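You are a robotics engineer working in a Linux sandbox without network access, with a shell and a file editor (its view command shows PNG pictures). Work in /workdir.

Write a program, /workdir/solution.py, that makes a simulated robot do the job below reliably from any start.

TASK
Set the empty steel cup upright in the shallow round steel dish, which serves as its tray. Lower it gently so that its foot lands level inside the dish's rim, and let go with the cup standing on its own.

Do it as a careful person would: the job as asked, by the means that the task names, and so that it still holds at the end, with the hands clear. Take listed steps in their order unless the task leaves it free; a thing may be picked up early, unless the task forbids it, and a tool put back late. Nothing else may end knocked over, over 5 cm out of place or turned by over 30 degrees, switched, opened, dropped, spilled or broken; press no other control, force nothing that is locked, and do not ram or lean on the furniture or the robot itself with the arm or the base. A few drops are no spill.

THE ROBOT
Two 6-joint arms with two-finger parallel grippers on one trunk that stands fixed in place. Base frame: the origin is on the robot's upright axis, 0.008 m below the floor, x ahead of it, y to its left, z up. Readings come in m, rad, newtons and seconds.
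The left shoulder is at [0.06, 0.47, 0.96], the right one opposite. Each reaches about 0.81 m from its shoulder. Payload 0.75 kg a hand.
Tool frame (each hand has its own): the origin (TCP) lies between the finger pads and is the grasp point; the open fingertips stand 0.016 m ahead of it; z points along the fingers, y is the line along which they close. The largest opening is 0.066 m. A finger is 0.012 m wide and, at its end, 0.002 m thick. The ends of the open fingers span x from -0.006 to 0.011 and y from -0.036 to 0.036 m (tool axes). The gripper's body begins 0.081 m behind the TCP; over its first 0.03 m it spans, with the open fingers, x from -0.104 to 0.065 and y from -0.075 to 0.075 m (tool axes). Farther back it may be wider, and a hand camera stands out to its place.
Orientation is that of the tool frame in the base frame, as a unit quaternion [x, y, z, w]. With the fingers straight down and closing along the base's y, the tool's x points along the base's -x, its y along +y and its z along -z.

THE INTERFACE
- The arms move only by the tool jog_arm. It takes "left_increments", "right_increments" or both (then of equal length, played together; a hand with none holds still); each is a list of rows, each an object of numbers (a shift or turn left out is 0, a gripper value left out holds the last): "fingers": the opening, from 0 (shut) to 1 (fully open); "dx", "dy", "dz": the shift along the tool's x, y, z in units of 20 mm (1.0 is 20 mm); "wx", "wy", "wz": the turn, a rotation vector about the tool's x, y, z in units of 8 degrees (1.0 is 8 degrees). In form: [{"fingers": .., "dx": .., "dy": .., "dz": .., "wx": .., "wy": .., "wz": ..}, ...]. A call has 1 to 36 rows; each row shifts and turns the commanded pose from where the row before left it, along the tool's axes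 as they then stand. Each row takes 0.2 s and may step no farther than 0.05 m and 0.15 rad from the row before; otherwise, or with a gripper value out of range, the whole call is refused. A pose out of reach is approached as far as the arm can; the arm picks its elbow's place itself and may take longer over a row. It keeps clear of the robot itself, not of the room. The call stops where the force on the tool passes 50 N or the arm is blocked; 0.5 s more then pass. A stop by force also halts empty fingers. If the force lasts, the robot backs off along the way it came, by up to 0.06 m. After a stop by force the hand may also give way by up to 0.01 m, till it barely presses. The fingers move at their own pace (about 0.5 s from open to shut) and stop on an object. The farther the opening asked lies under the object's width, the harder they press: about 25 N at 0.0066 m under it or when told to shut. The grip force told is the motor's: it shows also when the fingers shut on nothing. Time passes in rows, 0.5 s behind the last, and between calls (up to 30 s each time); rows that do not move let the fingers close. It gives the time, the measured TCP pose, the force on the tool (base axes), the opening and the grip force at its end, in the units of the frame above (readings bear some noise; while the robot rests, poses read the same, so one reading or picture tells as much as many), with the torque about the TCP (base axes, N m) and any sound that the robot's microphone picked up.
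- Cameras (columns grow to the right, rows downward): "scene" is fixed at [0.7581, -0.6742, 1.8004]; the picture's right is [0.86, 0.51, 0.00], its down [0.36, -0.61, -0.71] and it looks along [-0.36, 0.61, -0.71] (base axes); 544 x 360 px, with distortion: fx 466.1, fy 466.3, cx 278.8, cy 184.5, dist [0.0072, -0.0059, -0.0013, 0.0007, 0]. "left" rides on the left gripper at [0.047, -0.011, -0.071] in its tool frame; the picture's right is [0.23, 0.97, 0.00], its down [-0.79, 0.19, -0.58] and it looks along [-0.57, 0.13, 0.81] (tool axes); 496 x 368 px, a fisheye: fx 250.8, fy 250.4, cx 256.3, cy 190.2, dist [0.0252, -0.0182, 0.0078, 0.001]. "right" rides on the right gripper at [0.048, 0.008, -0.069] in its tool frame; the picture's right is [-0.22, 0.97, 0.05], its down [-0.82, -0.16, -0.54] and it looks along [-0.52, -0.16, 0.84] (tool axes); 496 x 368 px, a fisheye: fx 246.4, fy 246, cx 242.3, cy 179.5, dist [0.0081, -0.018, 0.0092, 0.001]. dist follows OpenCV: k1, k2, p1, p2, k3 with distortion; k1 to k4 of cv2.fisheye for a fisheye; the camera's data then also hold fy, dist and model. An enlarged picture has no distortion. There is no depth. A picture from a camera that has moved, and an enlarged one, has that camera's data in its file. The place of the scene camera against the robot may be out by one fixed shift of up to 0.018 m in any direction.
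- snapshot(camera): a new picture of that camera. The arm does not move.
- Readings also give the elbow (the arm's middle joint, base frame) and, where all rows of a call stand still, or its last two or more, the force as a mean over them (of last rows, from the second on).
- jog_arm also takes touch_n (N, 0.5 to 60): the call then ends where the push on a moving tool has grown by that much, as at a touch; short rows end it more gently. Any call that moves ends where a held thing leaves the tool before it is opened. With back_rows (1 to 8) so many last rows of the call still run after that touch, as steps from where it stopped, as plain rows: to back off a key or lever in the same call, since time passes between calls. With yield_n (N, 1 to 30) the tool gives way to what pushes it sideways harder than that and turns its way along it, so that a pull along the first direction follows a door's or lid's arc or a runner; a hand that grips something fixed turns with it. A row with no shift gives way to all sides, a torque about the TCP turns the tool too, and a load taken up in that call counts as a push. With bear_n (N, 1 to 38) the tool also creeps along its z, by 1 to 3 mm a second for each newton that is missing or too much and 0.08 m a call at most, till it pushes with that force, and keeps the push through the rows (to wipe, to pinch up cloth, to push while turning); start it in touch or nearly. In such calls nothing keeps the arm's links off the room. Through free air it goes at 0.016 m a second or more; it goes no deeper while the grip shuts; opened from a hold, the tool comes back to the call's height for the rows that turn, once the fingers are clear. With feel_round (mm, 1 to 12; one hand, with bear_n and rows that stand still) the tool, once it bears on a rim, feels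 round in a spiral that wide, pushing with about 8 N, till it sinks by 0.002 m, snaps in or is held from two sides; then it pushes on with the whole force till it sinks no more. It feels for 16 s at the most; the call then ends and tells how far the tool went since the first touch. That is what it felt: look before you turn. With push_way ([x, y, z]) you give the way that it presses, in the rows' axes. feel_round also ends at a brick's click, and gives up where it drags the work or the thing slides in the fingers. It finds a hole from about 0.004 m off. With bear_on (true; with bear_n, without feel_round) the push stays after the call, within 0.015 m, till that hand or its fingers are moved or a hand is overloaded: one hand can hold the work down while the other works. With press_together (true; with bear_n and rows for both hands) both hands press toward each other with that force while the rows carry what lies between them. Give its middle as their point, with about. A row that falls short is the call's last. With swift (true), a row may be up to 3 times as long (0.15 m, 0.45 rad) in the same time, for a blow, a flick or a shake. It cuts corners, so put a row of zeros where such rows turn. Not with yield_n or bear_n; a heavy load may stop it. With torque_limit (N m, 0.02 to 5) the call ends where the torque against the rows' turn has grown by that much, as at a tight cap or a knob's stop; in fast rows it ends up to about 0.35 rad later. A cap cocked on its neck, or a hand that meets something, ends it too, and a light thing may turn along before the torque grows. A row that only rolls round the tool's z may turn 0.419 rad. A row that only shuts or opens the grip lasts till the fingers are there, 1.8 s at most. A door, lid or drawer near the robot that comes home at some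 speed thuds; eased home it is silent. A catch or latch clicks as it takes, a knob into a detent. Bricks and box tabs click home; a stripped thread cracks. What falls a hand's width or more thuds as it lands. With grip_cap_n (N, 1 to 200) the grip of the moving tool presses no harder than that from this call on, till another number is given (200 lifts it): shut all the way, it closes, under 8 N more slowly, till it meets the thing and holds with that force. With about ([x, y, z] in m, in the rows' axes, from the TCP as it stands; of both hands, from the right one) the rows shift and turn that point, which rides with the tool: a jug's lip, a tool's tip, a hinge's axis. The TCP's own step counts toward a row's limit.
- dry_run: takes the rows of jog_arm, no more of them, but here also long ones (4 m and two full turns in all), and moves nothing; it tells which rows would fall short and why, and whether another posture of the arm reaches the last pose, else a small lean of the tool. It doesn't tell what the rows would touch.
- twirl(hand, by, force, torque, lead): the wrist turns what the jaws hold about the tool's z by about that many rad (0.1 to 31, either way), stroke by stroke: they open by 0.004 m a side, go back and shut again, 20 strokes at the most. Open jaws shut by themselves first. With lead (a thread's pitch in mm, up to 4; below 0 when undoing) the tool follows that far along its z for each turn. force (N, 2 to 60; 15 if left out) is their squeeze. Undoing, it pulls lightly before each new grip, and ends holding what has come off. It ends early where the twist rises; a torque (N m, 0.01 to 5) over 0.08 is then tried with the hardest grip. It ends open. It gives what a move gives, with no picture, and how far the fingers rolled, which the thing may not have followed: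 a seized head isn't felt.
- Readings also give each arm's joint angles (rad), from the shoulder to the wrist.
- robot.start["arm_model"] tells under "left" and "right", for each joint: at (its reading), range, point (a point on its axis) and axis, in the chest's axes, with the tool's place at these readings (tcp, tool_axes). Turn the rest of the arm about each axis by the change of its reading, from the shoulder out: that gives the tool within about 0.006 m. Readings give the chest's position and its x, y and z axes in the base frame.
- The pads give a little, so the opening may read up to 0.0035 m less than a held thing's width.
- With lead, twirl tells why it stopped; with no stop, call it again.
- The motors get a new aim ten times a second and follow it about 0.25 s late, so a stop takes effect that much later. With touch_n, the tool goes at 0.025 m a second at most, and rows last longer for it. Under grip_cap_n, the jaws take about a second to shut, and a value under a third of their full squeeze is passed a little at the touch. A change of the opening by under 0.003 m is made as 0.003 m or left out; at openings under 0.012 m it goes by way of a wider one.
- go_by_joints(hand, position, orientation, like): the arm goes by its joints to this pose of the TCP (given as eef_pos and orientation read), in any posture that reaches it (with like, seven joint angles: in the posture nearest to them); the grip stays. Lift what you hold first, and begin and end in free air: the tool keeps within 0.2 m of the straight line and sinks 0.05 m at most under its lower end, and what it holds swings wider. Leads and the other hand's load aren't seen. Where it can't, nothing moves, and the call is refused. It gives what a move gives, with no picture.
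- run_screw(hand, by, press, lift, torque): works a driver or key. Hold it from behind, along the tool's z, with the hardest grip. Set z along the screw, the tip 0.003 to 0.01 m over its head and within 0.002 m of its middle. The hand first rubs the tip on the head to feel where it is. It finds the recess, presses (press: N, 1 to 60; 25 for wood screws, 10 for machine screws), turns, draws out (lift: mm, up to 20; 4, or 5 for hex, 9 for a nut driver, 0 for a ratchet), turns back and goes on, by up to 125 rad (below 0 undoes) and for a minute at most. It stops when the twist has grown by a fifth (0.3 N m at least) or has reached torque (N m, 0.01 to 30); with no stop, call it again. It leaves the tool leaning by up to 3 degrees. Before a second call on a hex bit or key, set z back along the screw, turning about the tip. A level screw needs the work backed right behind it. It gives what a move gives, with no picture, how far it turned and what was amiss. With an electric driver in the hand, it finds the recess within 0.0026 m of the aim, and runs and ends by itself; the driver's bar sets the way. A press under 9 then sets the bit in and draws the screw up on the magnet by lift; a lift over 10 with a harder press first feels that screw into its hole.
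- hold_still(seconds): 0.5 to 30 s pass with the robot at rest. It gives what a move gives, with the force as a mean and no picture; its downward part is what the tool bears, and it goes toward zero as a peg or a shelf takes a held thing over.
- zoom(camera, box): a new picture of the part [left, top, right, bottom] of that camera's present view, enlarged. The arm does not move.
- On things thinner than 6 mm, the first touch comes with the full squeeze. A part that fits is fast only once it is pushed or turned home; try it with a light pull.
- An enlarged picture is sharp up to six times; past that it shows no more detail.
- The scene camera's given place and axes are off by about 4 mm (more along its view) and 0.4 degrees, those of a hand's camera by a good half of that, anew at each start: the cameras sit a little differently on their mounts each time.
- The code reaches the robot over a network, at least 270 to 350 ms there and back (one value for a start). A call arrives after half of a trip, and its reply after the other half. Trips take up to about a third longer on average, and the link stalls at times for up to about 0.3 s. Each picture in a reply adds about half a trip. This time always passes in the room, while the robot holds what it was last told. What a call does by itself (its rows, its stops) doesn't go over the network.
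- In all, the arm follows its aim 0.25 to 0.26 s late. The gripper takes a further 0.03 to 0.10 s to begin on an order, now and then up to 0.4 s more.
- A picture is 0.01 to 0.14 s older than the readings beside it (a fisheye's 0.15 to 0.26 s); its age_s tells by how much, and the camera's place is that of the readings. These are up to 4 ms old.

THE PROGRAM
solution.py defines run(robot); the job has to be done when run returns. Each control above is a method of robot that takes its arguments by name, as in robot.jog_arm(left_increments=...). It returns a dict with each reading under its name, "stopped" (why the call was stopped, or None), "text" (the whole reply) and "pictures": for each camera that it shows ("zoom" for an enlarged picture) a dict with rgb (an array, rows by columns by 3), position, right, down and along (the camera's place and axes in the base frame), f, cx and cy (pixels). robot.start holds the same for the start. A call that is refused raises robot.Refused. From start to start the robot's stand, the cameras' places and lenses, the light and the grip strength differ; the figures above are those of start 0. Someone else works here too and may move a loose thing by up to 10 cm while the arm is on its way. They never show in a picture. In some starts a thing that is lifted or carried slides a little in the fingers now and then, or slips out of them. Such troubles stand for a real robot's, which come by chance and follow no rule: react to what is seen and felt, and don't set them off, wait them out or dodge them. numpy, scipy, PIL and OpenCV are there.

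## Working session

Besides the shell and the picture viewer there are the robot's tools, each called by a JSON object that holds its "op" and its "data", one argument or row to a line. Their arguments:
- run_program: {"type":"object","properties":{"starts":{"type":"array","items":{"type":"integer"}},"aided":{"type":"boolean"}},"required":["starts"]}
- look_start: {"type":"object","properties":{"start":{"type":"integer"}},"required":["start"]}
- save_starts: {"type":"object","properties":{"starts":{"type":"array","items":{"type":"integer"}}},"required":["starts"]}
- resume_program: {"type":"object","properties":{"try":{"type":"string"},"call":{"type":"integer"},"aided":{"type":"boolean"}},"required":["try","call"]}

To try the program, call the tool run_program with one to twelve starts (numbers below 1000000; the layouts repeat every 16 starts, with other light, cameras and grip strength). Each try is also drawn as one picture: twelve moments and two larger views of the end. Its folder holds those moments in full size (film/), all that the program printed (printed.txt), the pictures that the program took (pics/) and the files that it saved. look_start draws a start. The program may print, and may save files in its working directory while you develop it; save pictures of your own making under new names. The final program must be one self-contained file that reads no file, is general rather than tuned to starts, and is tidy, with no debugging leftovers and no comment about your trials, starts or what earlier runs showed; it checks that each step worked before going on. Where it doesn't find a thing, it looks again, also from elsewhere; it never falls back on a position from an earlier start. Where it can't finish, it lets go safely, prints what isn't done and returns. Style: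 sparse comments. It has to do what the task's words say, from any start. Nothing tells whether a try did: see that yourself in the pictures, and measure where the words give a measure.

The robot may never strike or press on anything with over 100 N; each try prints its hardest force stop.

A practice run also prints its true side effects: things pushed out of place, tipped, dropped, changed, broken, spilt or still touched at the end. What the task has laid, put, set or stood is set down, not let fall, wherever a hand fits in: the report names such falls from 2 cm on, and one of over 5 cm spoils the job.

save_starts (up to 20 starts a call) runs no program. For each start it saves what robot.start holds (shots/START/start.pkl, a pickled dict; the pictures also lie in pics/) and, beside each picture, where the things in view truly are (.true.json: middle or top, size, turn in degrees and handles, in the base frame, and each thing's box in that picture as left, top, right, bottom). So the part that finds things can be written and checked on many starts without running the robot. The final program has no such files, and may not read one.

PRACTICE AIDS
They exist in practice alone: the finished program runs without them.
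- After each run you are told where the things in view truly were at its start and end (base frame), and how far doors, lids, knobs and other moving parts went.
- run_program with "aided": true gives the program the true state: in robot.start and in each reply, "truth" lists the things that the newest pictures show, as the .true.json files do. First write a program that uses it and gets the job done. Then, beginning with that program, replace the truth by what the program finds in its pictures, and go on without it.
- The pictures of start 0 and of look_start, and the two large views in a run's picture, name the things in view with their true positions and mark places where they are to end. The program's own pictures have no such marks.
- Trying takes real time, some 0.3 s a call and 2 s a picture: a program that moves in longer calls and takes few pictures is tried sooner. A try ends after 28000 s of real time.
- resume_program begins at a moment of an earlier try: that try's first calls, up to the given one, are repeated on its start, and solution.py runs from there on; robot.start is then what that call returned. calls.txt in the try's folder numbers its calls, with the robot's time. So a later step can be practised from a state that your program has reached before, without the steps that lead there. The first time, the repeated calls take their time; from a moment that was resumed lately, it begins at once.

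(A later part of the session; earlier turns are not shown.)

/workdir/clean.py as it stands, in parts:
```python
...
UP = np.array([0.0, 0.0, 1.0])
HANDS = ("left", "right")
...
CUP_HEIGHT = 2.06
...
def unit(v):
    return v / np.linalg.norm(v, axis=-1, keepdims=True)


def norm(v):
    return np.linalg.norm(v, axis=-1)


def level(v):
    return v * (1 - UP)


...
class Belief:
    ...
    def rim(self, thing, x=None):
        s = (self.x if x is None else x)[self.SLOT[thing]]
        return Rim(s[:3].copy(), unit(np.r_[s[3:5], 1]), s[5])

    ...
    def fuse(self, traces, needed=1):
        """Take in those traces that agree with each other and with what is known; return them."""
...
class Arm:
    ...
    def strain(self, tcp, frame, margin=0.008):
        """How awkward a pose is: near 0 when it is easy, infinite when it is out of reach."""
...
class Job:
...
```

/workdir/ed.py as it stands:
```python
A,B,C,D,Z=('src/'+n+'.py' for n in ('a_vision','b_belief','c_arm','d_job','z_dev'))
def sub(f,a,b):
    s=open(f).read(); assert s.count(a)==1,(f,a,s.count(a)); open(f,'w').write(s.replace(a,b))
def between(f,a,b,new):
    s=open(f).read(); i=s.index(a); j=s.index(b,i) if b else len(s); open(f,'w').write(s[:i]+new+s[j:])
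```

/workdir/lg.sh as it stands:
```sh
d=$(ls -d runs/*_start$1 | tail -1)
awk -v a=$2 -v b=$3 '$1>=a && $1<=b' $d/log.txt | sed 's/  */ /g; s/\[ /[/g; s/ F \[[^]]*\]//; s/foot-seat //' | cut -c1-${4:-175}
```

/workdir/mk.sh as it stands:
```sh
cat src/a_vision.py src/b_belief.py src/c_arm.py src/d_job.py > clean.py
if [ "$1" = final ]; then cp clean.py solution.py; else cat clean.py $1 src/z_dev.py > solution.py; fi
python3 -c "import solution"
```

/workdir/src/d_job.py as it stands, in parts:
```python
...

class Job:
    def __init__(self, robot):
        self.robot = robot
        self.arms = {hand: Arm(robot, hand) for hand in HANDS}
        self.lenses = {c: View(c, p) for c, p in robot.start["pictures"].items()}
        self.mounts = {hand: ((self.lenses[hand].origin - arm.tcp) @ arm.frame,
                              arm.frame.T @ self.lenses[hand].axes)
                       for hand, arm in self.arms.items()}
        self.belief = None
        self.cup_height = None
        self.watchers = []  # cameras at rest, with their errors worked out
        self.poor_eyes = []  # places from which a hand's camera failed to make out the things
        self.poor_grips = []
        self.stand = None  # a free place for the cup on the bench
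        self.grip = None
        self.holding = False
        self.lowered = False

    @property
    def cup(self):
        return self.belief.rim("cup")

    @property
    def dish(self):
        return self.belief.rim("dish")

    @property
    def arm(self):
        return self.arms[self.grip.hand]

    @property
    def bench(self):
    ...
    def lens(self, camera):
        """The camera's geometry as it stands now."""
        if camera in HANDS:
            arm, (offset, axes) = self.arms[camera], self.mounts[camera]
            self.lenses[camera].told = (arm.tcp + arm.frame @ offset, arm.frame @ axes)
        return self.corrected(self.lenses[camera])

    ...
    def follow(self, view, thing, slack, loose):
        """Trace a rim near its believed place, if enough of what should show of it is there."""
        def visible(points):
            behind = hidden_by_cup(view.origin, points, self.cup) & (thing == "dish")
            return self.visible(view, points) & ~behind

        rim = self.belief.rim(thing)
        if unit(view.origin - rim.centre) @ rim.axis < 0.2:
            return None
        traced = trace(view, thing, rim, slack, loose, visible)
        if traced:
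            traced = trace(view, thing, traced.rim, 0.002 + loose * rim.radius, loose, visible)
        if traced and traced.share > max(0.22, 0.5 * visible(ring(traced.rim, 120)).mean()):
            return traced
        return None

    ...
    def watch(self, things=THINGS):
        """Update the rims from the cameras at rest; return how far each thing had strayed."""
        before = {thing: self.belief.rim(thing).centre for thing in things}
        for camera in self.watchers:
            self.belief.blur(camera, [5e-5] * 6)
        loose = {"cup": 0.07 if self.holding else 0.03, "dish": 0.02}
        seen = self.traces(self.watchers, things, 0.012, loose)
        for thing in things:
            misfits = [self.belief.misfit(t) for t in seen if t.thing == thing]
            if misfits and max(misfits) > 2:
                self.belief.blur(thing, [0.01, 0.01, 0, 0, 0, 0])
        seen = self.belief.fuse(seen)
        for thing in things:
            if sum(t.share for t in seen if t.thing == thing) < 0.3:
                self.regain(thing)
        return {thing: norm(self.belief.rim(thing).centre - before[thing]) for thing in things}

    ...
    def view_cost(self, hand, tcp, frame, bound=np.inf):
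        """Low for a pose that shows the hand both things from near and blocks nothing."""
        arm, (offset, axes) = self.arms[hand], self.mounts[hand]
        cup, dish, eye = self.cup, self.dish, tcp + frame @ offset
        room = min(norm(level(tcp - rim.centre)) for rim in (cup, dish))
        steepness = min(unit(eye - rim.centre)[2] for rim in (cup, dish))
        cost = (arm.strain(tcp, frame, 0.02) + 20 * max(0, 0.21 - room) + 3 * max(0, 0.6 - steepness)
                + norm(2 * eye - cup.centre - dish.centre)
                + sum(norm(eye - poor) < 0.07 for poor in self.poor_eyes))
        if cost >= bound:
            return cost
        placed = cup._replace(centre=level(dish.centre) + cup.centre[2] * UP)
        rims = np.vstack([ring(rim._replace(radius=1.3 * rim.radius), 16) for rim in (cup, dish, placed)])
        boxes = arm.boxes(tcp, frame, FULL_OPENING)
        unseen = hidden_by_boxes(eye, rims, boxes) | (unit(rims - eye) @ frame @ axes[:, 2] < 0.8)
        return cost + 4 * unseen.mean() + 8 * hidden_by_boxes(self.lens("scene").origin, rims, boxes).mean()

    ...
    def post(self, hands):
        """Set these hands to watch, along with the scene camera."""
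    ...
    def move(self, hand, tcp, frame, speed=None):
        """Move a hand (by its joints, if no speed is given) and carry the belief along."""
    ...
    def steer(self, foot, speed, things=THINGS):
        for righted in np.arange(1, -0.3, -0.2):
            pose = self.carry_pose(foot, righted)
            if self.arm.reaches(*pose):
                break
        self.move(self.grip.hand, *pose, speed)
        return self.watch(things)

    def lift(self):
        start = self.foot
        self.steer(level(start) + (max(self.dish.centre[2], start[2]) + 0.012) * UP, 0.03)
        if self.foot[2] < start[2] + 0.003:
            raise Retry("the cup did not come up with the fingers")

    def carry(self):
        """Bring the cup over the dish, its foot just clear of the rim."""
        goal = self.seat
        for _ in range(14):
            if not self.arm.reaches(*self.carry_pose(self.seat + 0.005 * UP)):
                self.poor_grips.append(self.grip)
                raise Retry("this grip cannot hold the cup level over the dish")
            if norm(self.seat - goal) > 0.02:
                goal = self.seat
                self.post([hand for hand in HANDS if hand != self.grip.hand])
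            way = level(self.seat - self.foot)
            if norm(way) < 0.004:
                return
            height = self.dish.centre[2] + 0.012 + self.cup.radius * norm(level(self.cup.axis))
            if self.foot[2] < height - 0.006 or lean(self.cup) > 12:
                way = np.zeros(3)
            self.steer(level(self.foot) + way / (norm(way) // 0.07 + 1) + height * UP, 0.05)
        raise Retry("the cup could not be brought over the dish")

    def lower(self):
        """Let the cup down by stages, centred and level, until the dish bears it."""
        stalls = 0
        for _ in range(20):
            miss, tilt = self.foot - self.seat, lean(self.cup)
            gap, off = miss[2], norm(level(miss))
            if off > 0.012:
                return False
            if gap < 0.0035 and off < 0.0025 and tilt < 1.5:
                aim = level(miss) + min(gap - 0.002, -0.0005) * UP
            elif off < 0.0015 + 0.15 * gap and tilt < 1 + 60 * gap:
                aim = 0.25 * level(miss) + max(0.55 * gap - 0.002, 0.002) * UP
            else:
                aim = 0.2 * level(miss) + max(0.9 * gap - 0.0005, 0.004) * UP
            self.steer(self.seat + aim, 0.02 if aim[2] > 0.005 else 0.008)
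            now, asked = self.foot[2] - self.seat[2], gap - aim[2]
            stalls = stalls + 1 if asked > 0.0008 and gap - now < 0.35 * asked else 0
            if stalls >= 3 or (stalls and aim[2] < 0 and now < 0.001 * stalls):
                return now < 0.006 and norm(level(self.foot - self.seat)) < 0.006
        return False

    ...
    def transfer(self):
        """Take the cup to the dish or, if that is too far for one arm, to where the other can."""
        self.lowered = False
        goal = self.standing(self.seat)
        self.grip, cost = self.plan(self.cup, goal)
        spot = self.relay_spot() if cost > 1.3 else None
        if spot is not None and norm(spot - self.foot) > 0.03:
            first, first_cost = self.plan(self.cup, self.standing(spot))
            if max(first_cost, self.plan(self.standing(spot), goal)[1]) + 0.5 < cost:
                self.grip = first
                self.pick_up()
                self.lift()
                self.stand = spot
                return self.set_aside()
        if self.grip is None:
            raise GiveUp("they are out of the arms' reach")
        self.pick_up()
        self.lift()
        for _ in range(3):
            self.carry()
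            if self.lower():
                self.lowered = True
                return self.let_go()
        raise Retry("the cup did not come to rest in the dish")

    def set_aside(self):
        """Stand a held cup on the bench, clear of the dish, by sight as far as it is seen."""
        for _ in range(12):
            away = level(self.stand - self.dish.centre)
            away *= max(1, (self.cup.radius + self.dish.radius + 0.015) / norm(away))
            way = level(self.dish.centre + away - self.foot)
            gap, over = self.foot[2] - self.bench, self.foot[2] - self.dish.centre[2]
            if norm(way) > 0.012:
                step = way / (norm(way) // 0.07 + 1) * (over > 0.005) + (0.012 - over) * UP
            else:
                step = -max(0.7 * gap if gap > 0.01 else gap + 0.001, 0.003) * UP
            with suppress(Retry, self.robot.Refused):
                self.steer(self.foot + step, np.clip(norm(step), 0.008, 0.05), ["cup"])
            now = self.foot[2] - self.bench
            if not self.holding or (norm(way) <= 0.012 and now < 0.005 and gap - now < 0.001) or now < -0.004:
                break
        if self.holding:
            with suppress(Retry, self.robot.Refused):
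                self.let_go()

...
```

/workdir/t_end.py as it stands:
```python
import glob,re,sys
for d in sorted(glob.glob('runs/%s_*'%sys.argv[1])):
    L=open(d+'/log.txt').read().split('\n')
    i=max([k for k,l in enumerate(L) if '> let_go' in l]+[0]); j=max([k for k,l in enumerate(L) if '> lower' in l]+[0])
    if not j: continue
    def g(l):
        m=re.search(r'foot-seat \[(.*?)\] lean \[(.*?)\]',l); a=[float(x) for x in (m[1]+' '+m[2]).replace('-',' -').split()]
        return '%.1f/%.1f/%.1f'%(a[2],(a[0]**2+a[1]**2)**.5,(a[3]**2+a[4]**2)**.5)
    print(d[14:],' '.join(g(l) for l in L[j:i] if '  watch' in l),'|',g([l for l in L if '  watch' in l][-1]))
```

```bash
cd /workdir && cat > e.py <<'E'
from ed import *
sub(D,"""        steepness = min(unit(eye - rim.centre)[2] for rim in (cup, dish))
        cost = (arm.strain(tcp, frame, 0.02) + 20 * max(0, 0.21 - room) + 3 * max(0, 0.6 - steepness)
                + norm(2 * eye - cup.centre - dish.centre)
""","""        carried = (dish.centre[2] + CARRY_GAP + CUP_HEIGHT * cup.radius) * UP
        steepness = min(unit(eye - level(rim.centre) - carried)[2] for rim in (cup, dish))
        cost = (arm.strain(tcp, frame, 0.02) + 20 * max(0, 0.21 - room)
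                + 3 * max(0, 0.52 - steepness) + 8 * max(0, 0.3 - steepness)
                + norm(2 * eye - cup.centre - dish.centre)
""")
sub(D,"@ rim.axis < 0.2:","@ rim.axis < 0.15:")
sub(D,"class Job:\n","CARRY_GAP = 0.012  # between the carried cup's foot and the dish's rim\n\n\nclass Job:\n")
sub(D,"start[2]) + 0.012) * UP","start[2]) + CARRY_GAP) * UP")
sub(D,"height = self.dish.centre[2] + 0.012 +","height = self.dish.centre[2] + CARRY_GAP +")
sub(D,"(0.012 - over) * UP","(CARRY_GAP - over) * UP")
sub(D,"""        self.poor_eyes = []""","""        self.witnesses = set()  # those that showed the cup at the last look
        self.poor_eyes = []""")
sub(D,"""    @property
    def bench(self):""","""    @property
    def free_hand(self):
        return HANDS[self.grip.hand == "left"]

    @property
    def bench(self):""")
sub(D,"""        seen = self.belief.fuse(seen)
        for thing in things:
""","""        seen = self.belief.fuse(seen)
        self.witnesses = {t.view.camera for t in seen if t.thing == "cup"}
        for thing in things:
""")
sub(D,"""        self.move(self.grip.hand, *pose, speed)
        return self.watch(things)
""","""        self.move(self.grip.hand, *pose, speed)
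        for _ in range(2):
            self.watch(things)
            if self.free_hand in self.witnesses:
                return
        # The scene camera alone cannot tell how high the cup hangs.
        self.poor_eyes.append(self.lens(self.free_hand).told[0])
        self.post([self.free_hand])
""")
sub(D,"self.post([hand for hand in HANDS if hand != self.grip.hand])","self.post([self.free_hand])")
sub(D,"def lower(self):","def lower(self, leeway):")
sub(D,"return now < 0.006 and norm","return now < leeway and norm")
sub(D,"""        for _ in range(3):
            self.carry()
            if self.lower():""","""        for leeway in (0.006, 0.009, 0.012):
            self.carry()
            if self.lower(leeway):""")
E
python3 e.py && sh mk.sh && grep -n "steer(" src/d_job.py
```

```text
461:    def steer(self, foot, speed, things=THINGS):
477:        self.steer(level(start) + (max(self.dish.centre[2], start[2]) + CARRY_GAP) * UP, 0.03)
497:            self.steer(level(self.foot) + way / (norm(way) // 0.07 + 1) + height * UP, 0.05)
514:            self.steer(self.seat + aim, 0.02 if aim[2] > 0.005 else 0.008)
570:                self.steer(self.foot + step, np.clip(norm(step), 0.008, 0.05), ["cup"])
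```

{"op": "run_program", "data": {
  "starts": [20],
  "aided": true
}}

```text
start 20: the program ran to its end; ended at 90 s after 89 calls; force stops 0; side effects: none; picture: runs/024_start20/film.png
truly, at the start (base frame, m): steel soaking cup middle [0.449, 0.437, 0.996], turned -93.0 degrees; steel parts dish middle [0.418, 0.609, 0.968], turned -100.0 degrees; yellow pencil middle [0.68, 0.218, 0.963], turned 10.0 degrees; log card middle [0.645, -0.278, 0.959], turned -81.0 degrees; size fifteen star bit middle [0.731, 0.481, 0.963], turned 94.0 degrees
truly, at the end (base frame, m): steel soaking cup middle [0.421, 0.608, 1.0], turned -61.0 degrees; steel parts dish middle [0.418, 0.609, 0.968], turned -100.0 degrees
truly, parts that move: knurled collet nut turns from 0 (shut) to 180 (open) degrees: 0 at the start, 0 to 0 on the way, 0 at the end; screwdriver chuck turns from 0 (shut) to 360 (open) degrees: -0 at the start, -0 to -0 on the way, -0 at the end; torque setting sleeve turns from 0 (shut) to 1800 (open) degrees: 0 at the start, 0 to 0 on the way, 0 at the end; right bench drawer slides from 0 (shut) to 403 (open) mm: 66.7 at the start, 66.7 to 66.7 on the way, 66.7 at the end; left bench drawer slides from 0 (shut) to 403 (open) mm: 40.4 at the start, 40.4 to 40.4 on the way, 40.4 at the end
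The cup stands on its own in the dish.
```

```bash
cd /workdir && python3 summ.py; sh lg.sh 20 44 95 200 | grep -v move
```

```text
024_start20 ['89', '86.3'] ['left -1 [10. 15.]'] err 1.6 lift [' tilt 0/0'] land ['[ 2 -2 32] tilt 1/0'] end [ 3 -1 32] tilt 0/0 dishmoves 0 rej 0
 44 40.1 watch sc:0.78/0.3 rc:0.84/0.3 [30.9 -172.5 -4.4] lean [0. 0.] | true [31 -172 28] tilt 0/0 err [-0. -0.5 1.1]
 46 44.8 fingers 2.2
 46 44.8 grip left -1 [10. 15.] w,depth [3.9 27.2]
 46 44.8 > lift
 51 47.2 watch sc:0.73/0.7 sd:0.67/1.0 rc:0.76/0.5 rd:0.95/0.4 [35.4 -171.6 29.4] lean [-0.2 -0.2] | true [35 -172 62] tilt 0/0 err [0.3 0.3 0.9]
 51 47.2 > carry
 56 51.7 watch sc:0.68/1.4 sd:0.72/0.7 rc:0.68/0.7 rd:0.67/0.5 [22.8 -110.8 26.6] lean [0. -0.4] | true [23 -112 60] tilt 0/0 err [-0.2 1. 0.1]
 59 56.2 watch sc:0.75/0.8 sd:0.38/0.7 rc:0.62/0.5 rd:0.44/0.5 [9.5 -51.6 25.5] lean [0.4 -0.1] | true [10 -52 58] tilt 0/0 err [-0.2 0.3 1. ]
 62 59.9 watch sc:0.76/0.9 sd:0.67/0.6 rc:0.62/0.9 rd:0.65/0.5 [1.5 1.3 22.1] lean [0.2 -0.1] | true [2 1 55] tilt 0/0 err [-0.4 0.3 0.6]
 62 59.9 > lower
 65 63.0 watch sc:0.79/0.8 sd:0.65/1.2 rc:0.61/1.0 rd:0.66/0.4 [-1.9 0.3 13.8] lean [-0.2 -0.1] | true [-2 0 47] tilt 1/0 err [-0. 0.2 0.4]
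 68 66.0 watch sc:0.78/0.5 sd:0.66/0.9 rc:0.62/0.5 rd:0.64/0.7 [0.9 -0. 2.6] lean [0.3 0.1] | true [1 -1 35] tilt 0/0 err [0.1 1.1 1.1]
 71 68.7 watch sc:0.72/0.5 sd:0.66/0.7 rc:0.66/0.8 rd:0.64/0.6 [0.8 -0.9 3.2] lean [-0.4 0. ] | true [1 -2 36] tilt 1/0 err [-0.5 1.2 0.7]
 74 71.7 watch sc:0.75/0.3 sd:0.66/0.7 rc:0.62/0.4 rd:0.66/0.9 [1.8 -1.1 -0.3] lean [-0.1 -0.1] | true [2 -2 32] tilt 1/0 err [-0.3 0.8 1.2]
 77 74.4 watch sc:0.73/0.4 sd:0.66/0.5 rc:0.62/0.4 rd:0.65/0.8 [2.5 -0.9 -0.2] lean [-0.4 -0.1] | true [3 -1 33] tilt 1/0 err [-0.7 0. 0.3]
 77 74.4 > let_go
 78 77.4 fingers 26.4
 79 80.0 > survey
 83 86.3 fingers 65.6
 85 86.3 watch sc:1.00/0.5 sd:0.66/0.4 rc:1.00/0.4 rd:0.66/0.7 [2.6 -1.3 -0.7] lean [0. 0.2] | true [3 -1 32] tilt 0/0 err [-0.4 -0.2 0.8]
 86 86.3 take left lc:1.00/0.2 ld:0.53/0.4 shift [4.3 1.7 -0.2] turn [-1.3 -4.9 3. ]
 89 86.3 watch sc:1.00/0.4 sd:0.66/0.4 rc:1.00/0.3 rd:0.65/0.7 lc:1.00/0.3 ld:0.63/0.8 [2.6 -1.3 -0.7] lean [0. 0.2] | true [3 -1 32] tilt 0/0 err [-0.4 -0.2 0.8]
 89 86.3 surveyed ['scene', 'right', 'left'] cup [422.8 607.4 1038.1] R,Rd,H [37. 45.6 76.9] [([0.421, 0.608], [0.963, 1.037], [0.075, 0.073, 0.074])]
```

```bash
cd /workdir && cat > x_lose.py <<'E'

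_fo=Job.follow; _eye=[]
def _f(s,view,thing,*a):
    if s.holding and view.camera==s.free_hand and thing=='cup':
        if not _eye: _eye.append(view.told[0].copy())
        if norm(view.told[0]-_eye[0])<0.03: return None
    return _fo(s,view,thing,*a)
Job.follow=_f
E
sh mk.sh x_lose.py
```

```text
(no output)
```

{"op": "run_program", "data": {
  "starts": [36,39,42],
  "aided": true
}}

```text
start 36: the program ran to its end; ended at 123 s after 120 calls; force stops 0; side effects: none; picture: runs/025_start36/film.png
truly, at the start (base frame, m): steel soaking cup middle [0.449, 0.437, 0.996], turned -93.0 degrees; steel parts dish middle [0.418, 0.609, 0.968], turned -100.0 degrees; yellow pencil middle [0.68, 0.218, 0.963], turned 10.0 degrees; pen button middle [0.74, 0.299, 0.965], slid to -0.0 (shut 0.0, open 0.005); log card middle [0.645, -0.278, 0.959], turned -81.0 degrees
truly, at the end (base frame, m): steel soaking cup middle [0.419, 0.609, 1.0], turned -55.0 degrees; steel parts dish middle [0.419, 0.609, 0.968], turned -100.0 degrees
truly, parts that move: pen button slides from 0 (shut) to 5 (open) mm: -0 at the start, -0 to -0 on the way, -0 at the end; screwdriver chuck turns from 0 (shut) to 360 (open) degrees: -0 at the start, -0 to -0 on the way, -0 at the end; torque setting sleeve turns from 0 (shut) to 1800 (open) degrees: 0 at the start, 0 to 0 on the way, 0 at the end; knurled collet nut turns from 0 (shut) to 180 (open) degrees: 0 at the start, 0 to 0 on the way, 0 at the end; right bench drawer slides from 0 (shut) to 403 (open) mm: 66.7 at the start, 66.7 to 66.7 on the way, 66.7 at the end
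Looking again: the cup was moved.
The cup stands on its own in the dish.

start 39: the program ran to its end; ended at 94 s after 99 calls; force stops 0; side effects: none; picture: runs/025_start39/film.png
truly, at the start (base frame, m): steel soaking cup middle [0.4, -0.107, 0.88], turned -84.0 degrees; steel parts dish middle [0.383, 0.053, 0.854], turned -89.0 degrees; five millimeter flat bit middle [0.483, -0.251, 0.85], turned -76.0 degrees; router bit holder middle [0.622, 0.022, 0.862], turned -10.0 degrees; yellow pencil middle [0.634, -0.285, 0.85], turned 40.0 degrees; knurled collet nut middle [0.639, 0.018, 0.862], turned to 0.0 degrees (shut 0.0, open 180.0); round-over router bit middle [0.643, 0.018, 0.862], turned -10.0 degrees; red click pen middle [0.693, -0.271, 0.853], turned 173.0 degrees; screwdriver chuck middle [0.706, -0.026, 0.863], turned to -0.0 degrees (shut 0.0, open 360.0); torque setting sleeve middle [0.724, -0.066, 0.863], turned to 0.0 degrees (shut 0.0, open 1800.0)
truly, at the end (base frame, m): steel soaking cup middle [0.382, 0.054, 0.884], turned -83.0 degrees; steel parts dish middle [0.383, 0.053, 0.854], turned -89.0 degrees; five millimeter flat bit middle [0.483, -0.251, 0.85], turned -76.0 degrees; router bit holder middle [0.622, 0.022, 0.862], turned -10.0 degrees
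truly, parts that move: knurled collet nut turns from 0 (shut) to 180 (open) degrees: 0 at the start, 0 to 0 on the way, 0 at the end; screwdriver chuck turns from 0 (shut) to 360 (open) degrees: -0 at the start, -0 to -0 on the way, -0 at the end; torque setting sleeve turns from 0 (shut) to 1800 (open) degrees: 0 at the start, 0 to 0 on the way, 0 at the end; pen button slides from 0 (shut) to 5 (open) mm: -0 at the start, -0 to -0 on the way, -0 at the end; left bench drawer slides from 0 (shut) to 357 (open) mm: 43.9 at the start, 43.9 to 43.9 on the way, 43.9 at the end
The cup stands on its own in the dish.

start 42: the program ran to its end; ended at 98 s after 98 calls; force stops 0; side effects: none; picture: runs/025_start42/film.png
truly, at the start (base frame, m): steel soaking cup middle [0.384, -0.154, 0.896], turned -100.0 degrees; steel parts dish middle [0.405, -0.016, 0.868], turned -90.0 degrees; yellow pencil middle [0.584, -0.393, 0.863], turned 21.0 degrees; router bit holder middle [0.633, -0.104, 0.877], turned -33.0 degrees; round-over router bit middle [0.652, -0.116, 0.874], turned -33.0 degrees; red click pen middle [0.645, -0.392, 0.867], turned 164.0 degrees; screwdriver chuck middle [0.709, -0.149, 0.877], turned to 0.0 degrees (shut 0.0, open 360.0); sheet of notes middle [0.659, -0.423, 0.86], its own corners [[0.553, -0.291, 0.86], [0.505, -0.493, 0.86], [0.766, -0.555, 0.86], [0.814, -0.353, 0.86]], 100% lying open; torque setting sleeve middle [0.719, -0.193, 0.877], turned to 0.0 degrees (shut 0.0, open 1800.0); torque screwdriver middle [0.733, -0.258, 0.877], turned 102.0 degrees; right bench drawer middle [0.488, -0.43, 0.703], slid to 0.0253 (shut 0.0, open 0.365)
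truly, at the end (base frame, m): steel soaking cup middle [0.406, -0.016, 0.9], turned -88.0 degrees; steel parts dish middle [0.405, -0.016, 0.868], turned -90.0 degrees; yellow pencil middle [0.584, -0.393, 0.863], turned 21.0 degrees; router bit holder middle [0.633, -0.104, 0.877], turned -33.0 degrees
truly, parts that move: screwdriver chuck turns from 0 (shut) to 360 (open) degrees: 0 at the start, 0 to 0 on the way, 0 at the end; torque setting sleeve turns from 0 (shut) to 1800 (open) degrees: 0 at the start, 0 to 0 on the way, 0 at the end; right bench drawer slides from 0 (shut) to 365 (open) mm: 25.3 at the start, 25.3 to 25.3 on the way, 25.3 at the end; pen button slides from 0 (shut) to 5 (open) mm: -0 at the start, -0 to -0 on the way, -0 at the end; left bench drawer slides from 0 (shut) to 365 (open) mm: 0 at the start, 0 to 0 on the way, 0 at the end
The cup stands on its own in the dish.
```

```bash
cd /workdir && python3 summ.py; sh lg.sh 39 44 70 180; python3 t_end.py 025; sh mk.sh
```

```text
025_start36 ['120', '119.0'] ['left -1 [30.  0.]'] err 3.8 lift [' tilt 3/0'] land ['[ 0 0 33] tilt 0/0'] end [ 0 0 32] tilt 0/0 dishmoves 1 rej 0
      37 > regain cup
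      39 !! pick_up Retry the cup was moved
025_start39 ['99', '91.1'] ['right 1 [22.5  0. ]'] err 2.5 lift [' tilt 0/0'] land ['[-1 1 30] tilt 0/0'] end [-1 1 30] tilt 0/0 dishmoves 0 rej 0
025_start42 ['98', '94.5'] ['right -1 [32.5  0. ]'] err 2.5 lift [' tilt 0/0'] land ['[ 1 0 33] tilt 1/0'] end [ 1 0 32] tilt 0/0 dishmoves 0 rej 0
 45 40.2 watch sc:0.80/0.3 lc:0.57/0.3 [17.7 -159.2 -3.8] lean [0. -0.] | true [17 -160 26] tilt 0/0 err [0.8 0.7 0. ]
 46 43.4 fingers 4.5
 46 43.4 grip right 1 [22.5 0. ] w,depth [5.2 23.4]
 46 43.4 > lift
 47 45.6 move r [433. -131. 926.] miss [1.1 -0.7 -3.3] [-0.3 0.2 -0.3] w 4.5 spare 151
 51 45.6 watch sc:0.72/0.3 sd:0.94/0.6 ld:1.00/0.5 [22.9 -154.3 22.3] lean [0.2 0.2] | true [22 -156 51] tilt 0/0 err [1. 1.8 1.2]
 55 45.6 watch sc:0.72/0.3 sd:0.95/0.6 ld:1.00/0.5 [23. -153.8 22.5] lean [0.2 0.1] | true [23 -156 51] tilt 0/0 err [0.1 2.3 1.4]
 57 51.9 move l [201. 158. 1216.] miss [-0.3 0. -5.1] [0.4 0.2 -0.2] w 66.0 spare 96
 59 51.9 watch sc:0.72/0.3 sd:0.94/0.5 [23.1 -153.5 22.6] lean [0.2 0.1] | true [23 -156 51] tilt 0/0 err [0.2 2.5 1.5]
 61 51.9 take left lc:0.69/0.4 ld:0.99/0.7 shift [6.3 -1.1 -3.5] turn [1.7 0.5 3.2]
 61 51.9 > carry
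 62 56.2 move r [426. -77. 930.] miss [-1.7 0.7 2.1] [0.2 0. 0.2] w 4.5 spare 120
 66 56.2 watch sc:0.73/0.4 sd:0.94/0.6 lc:0.76/0.4 ld:0.92/0.6 [12.7 -102.3 26.2] lean [-0.1 -0.2] | true [12 -103 56] tilt 0/0 err [0.7 0.5 0.1]
 67 60.5 move r [420. -24. 928.] miss [-0.1 -0.4 -0.5] [-0.1 -0.3 0.1] w 4.5 spare 86
 69 60.5 watch sc:0.72/0.5 sd:0.78/0.6 lc:0.68/0.5 ld:0.81/0.5 [4.8 -51.5 23.7] lean [-0.1 -0. ] | true [5 -52 54] tilt 0/0 err [-0.3 0.4 -0.4]
 70 64.0 move r [416. 29. 928.] miss [-0.1 -0. -0.2] [0.1 0.2 -0.1] w 4.5 spare 47
36 12.6/1.8/0.1 5.4/0.8/0.4 1.4/0.7/0.2 -0.5/0.5/0.3 -0.5/0.7/0.3 | -0.7/0.4/0.1
39 10.4/0.7/0.1 4.8/0.9/0.1 2.1/1.0/0.3 -0.1/0.8/0.0 -0.7/1.3/0.3 | -0.6/1.4/0.3
42 11.6/1.2/0.3 5.5/0.7/0.3 2.9/0.3/0.1 0.5/0.4/0.3 0.4/0.4/0.2 | -0.1/1.0/0.1
```

{"op": "run_program", "data": {
  "starts": [80,81,82,83,84,85,86,87,88,89,90,91],
  "aided": true
}}

```text
start 80: the program ran to its end; ended at 189 s after 180 calls; force stops 0; side effects: none; picture: runs/026_start80/film.png
truly, at the start (base frame, m): steel soaking cup middle [0.494, -0.147, 0.98], turned -108.0 degrees; steel parts dish middle [0.511, 0.028, 0.949], turned -83.0 degrees
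truly, at the end (base frame, m): steel soaking cup middle [0.512, 0.026, 0.984], turned -65.0 degrees; steel parts dish middle [0.511, 0.028, 0.949], turned -83.0 degrees
truly, parts that move: screwdriver chuck turns from 0 (shut) to 360 (open) degrees: 0 at the start, 0 to 0 on the way, 0 at the end; torque setting sleeve turns from 0 (shut) to 1800 (open) degrees: 0 at the start, 0 to 0 on the way, 0 at the end; pen button slides from 0 (shut) to 5 (open) mm: -0 at the start, -0 to -0 on the way, -0 at the end; knurled collet nut turns from 0 (shut) to 180 (open) degrees: 0 at the start, 0 to 0 on the way, 0 at the end; small bearing ring turns from 0 (shut) to 360 (open) degrees: 0 at the start, 0 to 0 on the way, 0 at the end; right bench drawer slides from 0 (shut) to 393 (open) mm: 0 at the start, 0 to 0 on the way, 0 at the end; left bench drawer slides from 0 (shut) to 393 (open) mm: 52.1 at the start, 52.1 to 52.1 on the way, 52.1 at the end
Looking again: the cup was moved.
The cup stands on its own in the dish.

start 81: the program ran to its end; ended at 215 s after 218 calls; force stops 0; side effects: none; picture: runs/026_start81/film.png
truly, at the start (base frame, m): steel soaking cup middle [0.49, -0.116, 0.966], turned -75.0 degrees; steel parts dish middle [0.478, 0.04, 0.937], turned -104.0 degrees
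truly, at the end (base frame, m): steel soaking cup middle [0.49, -0.116, 0.966], turned -75.0 degrees; steel parts dish middle [0.478, 0.04, 0.937], turned -104.0 degrees
Looking again: no hand's camera shows the things.
Looking again: no hand's camera shows the things.
Looking again: no hand's camera shows the things.
Looking again: no hand's camera shows the things.
Looking again: no hand's camera shows the things.
Looking again: no hand's camera shows the things.
Looking again: no hand's camera shows the things.
Looking again: no hand's camera shows the things.
Not done: the cup is not seen to stand in the dish; repeated attempts did not work.

start 82: the program ran to its end; ended at 95 s after 84 calls; force stops 0; side effects: none; picture: runs/026_start82/film.png
truly, at the start (base frame, m): steel soaking cup middle [0.371, -0.079, 0.993], turned -87.0 degrees; steel parts dish middle [0.374, 0.088, 0.964], turned -108.0 degrees; yellow pencil middle [0.623, -0.295, 0.96], turned 10.0 degrees; router bit holder middle [0.672, 0.109, 0.973], turned -30.0 degrees
truly, at the end (base frame, m): steel soaking cup middle [0.373, 0.086, 0.997], turned -66.0 degrees; steel parts dish middle [0.374, 0.088, 0.964], turned -108.0 degrees
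truly, parts that move: screwdriver chuck turns from 0 (shut) to 360 (open) degrees: -0 at the start, -0 to -0 on the way, -0 at the end; knurled collet nut turns from 0 (shut) to 180 (open) degrees: 0 at the start, 0 to 0 on the way, 0 at the end; torque setting sleeve turns from 0 (shut) to 1800 (open) degrees: 0 at the start, 0 to 0 on the way, 0 at the end; small bearing ring turns from 0 (shut) to 360 (open) degrees: 0 at the start, 0 to 0 on the way, 0 at the end; right bench drawer slides from 0 (shut) to 400 (open) mm: 0 at the start, 0 to 0 on the way, 0 at the end; left bench drawer slides from 0 (shut) to 400 (open) mm: 0 at the start, 0 to 0 on the way, 0 at the end
The cup stands on its own in the dish.

start 83: the program ran to its end; ended at 132 s after 124 calls; force stops 0; side effects: none; picture: runs/026_start83/film.png
truly, at the start (base frame, m): steel soaking cup middle [0.393, -0.066, 0.868], turned -69.0 degrees; steel parts dish middle [0.384, 0.082, 0.84], turned -87.0 degrees; precautions leaflet middle [0.581, 0.217, 0.843], its own corners [[0.617, 0.173, 0.853], [0.606, 0.269, 0.854], [0.545, 0.262, 0.831], [0.556, 0.166, 0.831]], 99% lying open; yellow pencil middle [0.609, -0.26, 0.834], turned 47.0 degrees; router bit holder middle [0.649, 0.132, 0.848], turned -70.0 degrees; round-over router bit middle [0.656, 0.112, 0.844], turned -70.0 degrees; red click pen middle [0.668, -0.248, 0.838], turned 173.0 degrees; screwdriver chuck middle [0.689, -0.006, 0.848], turned to -0.0 degrees (shut 0.0, open 360.0); torque setting sleeve middle [0.705, -0.047, 0.848], turned to 0.0 degrees (shut 0.0, open 1800.0); case lid middle [0.666, 0.26, 0.837], turned to 180.0 degrees (shut 0.0, open 180.0); torque screwdriver middle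 [0.729, -0.106, 0.848], turned 112.0 degrees; sheet of notes middle [0.686, -0.276, 0.831], its own corners [[0.563, -0.167, 0.831], [0.55, -0.367, 0.831], [0.809, -0.384, 0.831], [0.822, -0.184, 0.831]], 100% lying open
truly, at the end (base frame, m): steel soaking cup middle [0.386, 0.082, 0.872], turned -59.0 degrees; steel parts dish middle [0.384, 0.083, 0.84], turned -87.0 degrees; yellow pencil middle [0.609, -0.26, 0.834], turned 47.0 degrees
truly, parts that move: screwdriver chuck turns from 0 (shut) to 360 (open) degrees: -0 at the start, -0 to -0 on the way, -0 at the end; torque setting sleeve turns from 0 (shut) to 1800 (open) degrees: 0 at the start, 0 to 0 on the way, 0 at the end; case lid turns from 0 (shut) to 180 (open) degrees: 180 at the start, 180 to 180 on the way, 180 at the end; small bearing ring turns from 0 (shut) to 360 (open) degrees: 0.1 at the start, 0.1 to 0.1 on the way, 0.1 at the end; knurled collet nut turns from 0 (shut) to 180 (open) degrees: 0 at the start, 0 to 0 on the way, 0 at the end
Looking again: the cup was moved.
The cup stands on its own in the dish.

start 84: the program ran to its end; ended at 92 s after 89 calls; force stops 0; side effects: none; picture: runs/026_start84/film.png
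truly, at the start (base frame, m): steel soaking cup middle [0.449, 0.437, 0.996], turned -93.0 degrees; steel parts dish middle [0.418, 0.609, 0.968], turned -100.0 degrees; log card middle [0.645, -0.278, 0.959], turned -81.0 degrees
truly, at the end (base frame, m): steel soaking cup middle [0.419, 0.608, 1.0], turned -53.0 degrees; steel parts dish middle [0.418, 0.609, 0.968], turned -100.0 degrees
truly, parts that move: knurled collet nut turns from 0 (shut) to 180 (open) degrees: 0 at the start, 0 to 0 on the way, 0 at the end; screwdriver chuck turns from 0 (shut) to 360 (open) degrees: -0 at the start, -0 to -0 on the way, -0 at the end; torque setting sleeve turns from 0 (shut) to 1800 (open) degrees: 0 at the start, 0 to 0 on the way, 0 at the end; right bench drawer slides from 0 (shut) to 403 (open) mm: 66.7 at the start, 66.7 to 66.7 on the way, 66.7 at the end
The cup stands on its own in the dish.

start 85: the program ran to its end; ended at 90 s after 90 calls; force stops 0; side effects: none; picture: runs/026_start85/film.png
truly, at the start (base frame, m): steel soaking cup middle [0.485, -0.02, 1.008], turned -76.0 degrees; steel parts dish middle [0.511, 0.152, 0.979], turned -88.0 degrees
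truly, at the end (base frame, m): steel soaking cup middle [0.511, 0.151, 1.012], turned -81.0 degrees; steel parts dish middle [0.511, 0.152, 0.979], turned -88.0 degrees
truly, parts that move: knurled collet nut turns from 0 (shut) to 180 (open) degrees: 0 at the start, 0 to 0 on the way, 0 at the end; screwdriver chuck turns from 0 (shut) to 360 (open) degrees: -0 at the start, -0 to -0 on the way, -0 at the end; torque setting sleeve turns from 0 (shut) to 1800 (open) degrees: 0 at the start, 0 to 0 on the way, 0 at the end; small bearing ring turns from 0 (shut) to 360 (open) degrees: 0 at the start, 0 to 0 on the way, 0 at the end; right bench drawer slides from 0 (shut) to 408 (open) mm: 35.4 at the start, 35.4 to 35.4 on the way, 35.4 at the end
The cup stands on its own in the dish.

start 86: the program ran to its end; ended at 155 s after 140 calls; force stops 0; side effects: none; picture: runs/026_start86/film.png
truly, at the start (base frame, m): steel soaking cup middle [0.551, -0.133, 1.01], turned -111.0 degrees; steel parts dish middle [0.572, 0.046, 0.98], turned -78.0 degrees
truly, at the end (base frame, m): steel soaking cup middle [0.574, 0.046, 1.015], turned -87.0 degrees; steel parts dish middle [0.572, 0.046, 0.98], turned -78.0 degrees
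truly, parts that move: torque setting sleeve turns from 0 (shut) to 1800 (open) degrees: 0 at the start, 0 to 0 on the way, 0 at the end; right bench drawer slides from 0 (shut) to 410 (open) mm: 0 at the start, 0 to 0 on the way, 0 at the end; screwdriver chuck turns from 0 (shut) to 360 (open) degrees: -0 at the start, -0 to -0 on the way, -0 at the end; knurled collet nut turns from 0 (shut) to 180 (open) degrees: 0 at the start, 0 to 0 on the way, 0 at the end
The cup stands on its own in the dish.

start 87: the program ran to its end; ended at 137 s after 130 calls; force stops 0; side effects: none; picture: runs/026_start87/film.png
truly, at the start (base frame, m): steel soaking cup middle [0.4, -0.107, 0.88], turned -84.0 degrees; steel parts dish middle [0.383, 0.053, 0.854], turned -89.0 degrees; five millimeter flat bit middle [0.483, -0.251, 0.85], turned -76.0 degrees; router bit holder middle [0.622, 0.021, 0.862], turned -10.0 degrees; round-over router bit middle [0.643, 0.018, 0.862], turned -10.0 degrees
truly, at the end (base frame, m): steel soaking cup middle [0.383, 0.053, 0.884], turned -65.0 degrees; steel parts dish middle [0.383, 0.054, 0.854], turned -89.0 degrees; five millimeter flat bit middle [0.483, -0.251, 0.85], turned -76.0 degrees
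truly, parts that move: screwdriver chuck turns from 0 (shut) to 360 (open) degrees: -0 at the start, -0 to -0 on the way, -0 at the end; torque setting sleeve turns from 0 (shut) to 1800 (open) degrees: 0 at the start, 0 to 0 on the way, 0 at the end; right bench drawer slides from 0 (shut) to 357 (open) mm: 0 at the start, 0 to 0 on the way, 0 at the end; left bench drawer slides from 0 (shut) to 357 (open) mm: 43.9 at the start, 43.9 to 43.9 on the way, 43.9 at the end
Looking again: the cup was moved.
The cup stands on its own in the dish.

start 88: the program ran to its end; ended at 82 s after 78 calls; force stops 0; side effects: none; picture: runs/026_start88/film.png
truly, at the start (base frame, m): steel soaking cup middle [0.348, -0.113, 0.966], turned -73.0 degrees; steel parts dish middle [0.336, 0.049, 0.936], turned -108.0 degrees; yellow pencil middle [0.57, -0.342, 0.93], turned 12.0 degrees; router bit holder middle [0.601, -0.025, 0.943], turned -52.0 degrees; knurled collet nut middle [0.613, -0.04, 0.943], turned to 0.0 degrees (shut 0.0, open 180.0); round-over router bit middle [0.616, -0.043, 0.943], turned -52.0 degrees; pen button middle [0.631, -0.265, 0.932], slid to -0.0 (shut 0.0, open 0.005); red click pen middle [0.635, -0.333, 0.934], turned 167.0 degrees; screwdriver chuck middle [0.678, -0.068, 0.945], turned to -0.0 degrees (shut 0.0, open 360.0); torque setting sleeve middle [0.693, -0.114, 0.945], turned to 0.0 degrees (shut 0.0, open 1800.0); torque screwdriver middle [0.714, -0.182, 0.945], turned 108.0 degrees; sheet of notes middle [0.653, -0.365, 0.927], its own corners [[0.527, -0.236, 0.927], [0.497, -0.455, 0.927], [0.78, -0.494, 0.927], [0.81, -0.275, 0.927]], 100% lying open
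truly, at the end (base frame, m): steel soaking cup middle [0.336, 0.05, 0.97], turned -54.0 degrees; steel parts dish middle [0.336, 0.049, 0.936], turned -108.0 degrees; router bit holder middle [0.601, -0.025, 0.943], turned -52.0 degrees; knurled collet nut middle [0.613, -0.04, 0.943], turned to 0.0 degrees (shut 0.0, open 180.0)
truly, parts that move: knurled collet nut turns from 0 (shut) to 180 (open) degrees: 0 at the start, 0 to 0 on the way, 0 at the end; pen button slides from 0 (shut) to 5 (open) mm: -0 at the start, -0 to -0 on the way, -0 at the end; screwdriver chuck turns from 0 (shut) to 360 (open) degrees: -0 at the start, -0 to -0 on the way, -0 at the end; torque setting sleeve turns from 0 (shut) to 1800 (open) degrees: 0 at the start, 0 to 0 on the way, 0 at the end; small bearing ring turns from 0 (shut) to 360 (open) degrees: 0 at the start, 0 to 0 on the way, 0 at the end
The cup stands on its own in the dish.

start 89: the program ran to its end; ended at 76 s after 76 calls; force stops 0; side effects: none; picture: runs/026_start89/film.png
truly, at the start (base frame, m): steel soaking cup middle [0.508, -0.204, 0.999], turned -101.0 degrees; steel parts dish middle [0.522, -0.023, 0.97], turned -109.0 degrees; bench vise screw bar middle [0.38, 0.748, 1.01], turned to -0.0 degrees (shut 0.0, open -200.0); bench vise jaw middle [0.474, 0.741, 1.027], slid to 0.0 (shut 0.0, open 0.086)
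truly, at the end (base frame, m): steel soaking cup middle [0.522, -0.024, 1.003], turned -80.0 degrees; steel parts dish middle [0.522, -0.023, 0.97], turned -109.0 degrees
truly, parts that move: bench vise screw bar turns from 0 (shut) to -200 (open) degrees: -0 at the start, -0 to -0 on the way, -0 at the end; bench vise jaw slides from 0 (shut) to 86 (open) mm: 0 at the start, 0 to 0 on the way, 0 at the end; knurled collet nut turns from 0 (shut) to 180 (open) degrees: 0 at the start, 0 to 0 on the way, 0 at the end; small bearing ring turns from 0 (shut) to 360 (open) degrees: 0 at the start, 0 to 0 on the way, 0 at the end; torque setting sleeve turns from 0 (shut) to 1800 (open) degrees: 0 at the start, 0 to 0 on the way, 0 at the end; screwdriver chuck turns from 0 (shut) to 360 (open) degrees: -0 at the start, -0 to -0 on the way, -0 at the end; pen button slides from 0 (shut) to 5 (open) mm: -0 at the start, -0 to -0 on the way, -0 at the end; right bench drawer slides from 0 (shut) to 408 (open) mm: 0 at the start, 0 to 0 on the way, 0 at the end
The cup stands on its own in the dish.

start 90: the program ran to its end; ended at 97 s after 88 calls; force stops 0; side effects: none; picture: runs/026_start90/film.png
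truly, at the start (base frame, m): steel soaking cup middle [0.384, -0.154, 0.896], turned -100.0 degrees; steel parts dish middle [0.405, -0.016, 0.868], turned -90.0 degrees; yellow pencil middle [0.584, -0.393, 0.863], turned 21.0 degrees; red click pen middle [0.645, -0.392, 0.867], turned 164.0 degrees; router bit holder middle [0.633, -0.104, 0.877], turned -33.0 degrees; round-over router bit middle [0.652, -0.116, 0.874], turned -33.0 degrees; sheet of notes middle [0.659, -0.423, 0.86], its own corners [[0.553, -0.291, 0.86], [0.505, -0.493, 0.86], [0.766, -0.555, 0.86], [0.814, -0.353, 0.86]], 100% lying open; torque setting sleeve middle [0.719, -0.193, 0.877], turned to 0.0 degrees (shut 0.0, open 1800.0); torque screwdriver middle [0.733, -0.258, 0.877], turned 102.0 degrees; screwdriver chuck middle [0.709, -0.148, 0.877], turned to 0.0 degrees (shut 0.0, open 360.0); right bench drawer middle [0.488, -0.43, 0.703], slid to 0.0253 (shut 0.0, open 0.365); short ground wire middle [0.494, -0.636, 0.862], turned 174.0 degrees
truly, at the end (base frame, m): steel soaking cup middle [0.408, -0.015, 0.9], turned -85.0 degrees; steel parts dish middle [0.405, -0.016, 0.868], turned -90.0 degrees; router bit holder middle [0.633, -0.104, 0.877], turned -33.0 degrees; yellow pencil middle [0.584, -0.393, 0.863], turned 21.0 degrees
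truly, parts that move: torque setting sleeve turns from 0 (shut) to 1800 (open) degrees: 0 at the start, 0 to 0 on the way, 0 at the end; screwdriver chuck turns from 0 (shut) to 360 (open) degrees: 0 at the start, 0 to 0 on the way, 0 at the end; right bench drawer slides from 0 (shut) to 365 (open) mm: 25.3 at the start, 25.3 to 25.3 on the way, 25.3 at the end; knurled collet nut turns from 0 (shut) to 180 (open) degrees: 0 at the start, 0 to 0 on the way, 0 at the end; small bearing ring turns from 0 (shut) to 360 (open) degrees: 0.1 at the start, 0.1 to 0.1 on the way, 0.1 at the end; left bench drawer slides from 0 (shut) to 365 (open) mm: 0 at the start, 0 to 0 on the way, 0 at the end
The cup stands on its own in the dish.

start 91: the program ran to its end; ended at 209 s after 196 calls; force stops 0; side effects: none; picture: runs/026_start91/film.png
truly, at the start (base frame, m): steel soaking cup middle [0.358, -0.131, 0.876], turned -78.0 degrees; steel parts dish middle [0.341, 0.025, 0.85], turned -98.0 degrees; round-over router bit middle [0.606, -0.025, 0.856], turned -118.0 degrees; knurled collet nut middle [0.608, -0.022, 0.857], turned to 0.0 degrees (shut 0.0, open 180.0); router bit holder middle [0.616, -0.007, 0.859], turned -118.0 degrees; yellow pencil middle [0.59, -0.301, 0.846], turned 51.0 degrees; screwdriver chuck middle [0.662, -0.045, 0.859], turned to -0.0 degrees (shut 0.0, open 360.0); precautions leaflet middle [0.651, 0.208, 0.86], its own corners [[0.619, 0.159, 0.863], [0.708, 0.196, 0.854], [0.683, 0.256, 0.854], [0.594, 0.219, 0.865]], 100% lying open
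truly, at the end (base frame, m): steel soaking cup middle [0.339, 0.042, 0.88], turned 60.0 degrees; steel parts dish middle [0.338, 0.043, 0.85], turned -90.0 degrees
truly, parts that move: knurled collet nut turns from 0 (shut) to 180 (open) degrees: 0 at the start, 0 to 0 on the way, 0 at the end; screwdriver chuck turns from 0 (shut) to 360 (open) degrees: -0 at the start, -0 to -0 on the way, -0 at the end; torque setting sleeve turns from 0 (shut) to 1800 (open) degrees: 0 at the start, 0 to 0 on the way, 0 at the end; small bearing ring turns from 0 (shut) to 360 (open) degrees: 0.2 at the start, 0.2 to 0.2 on the way, 0.2 at the end
Looking again: the cup is not in the fingers.
Looking again: the dish is lost from sight.
The cup stands on its own in the dish.
```

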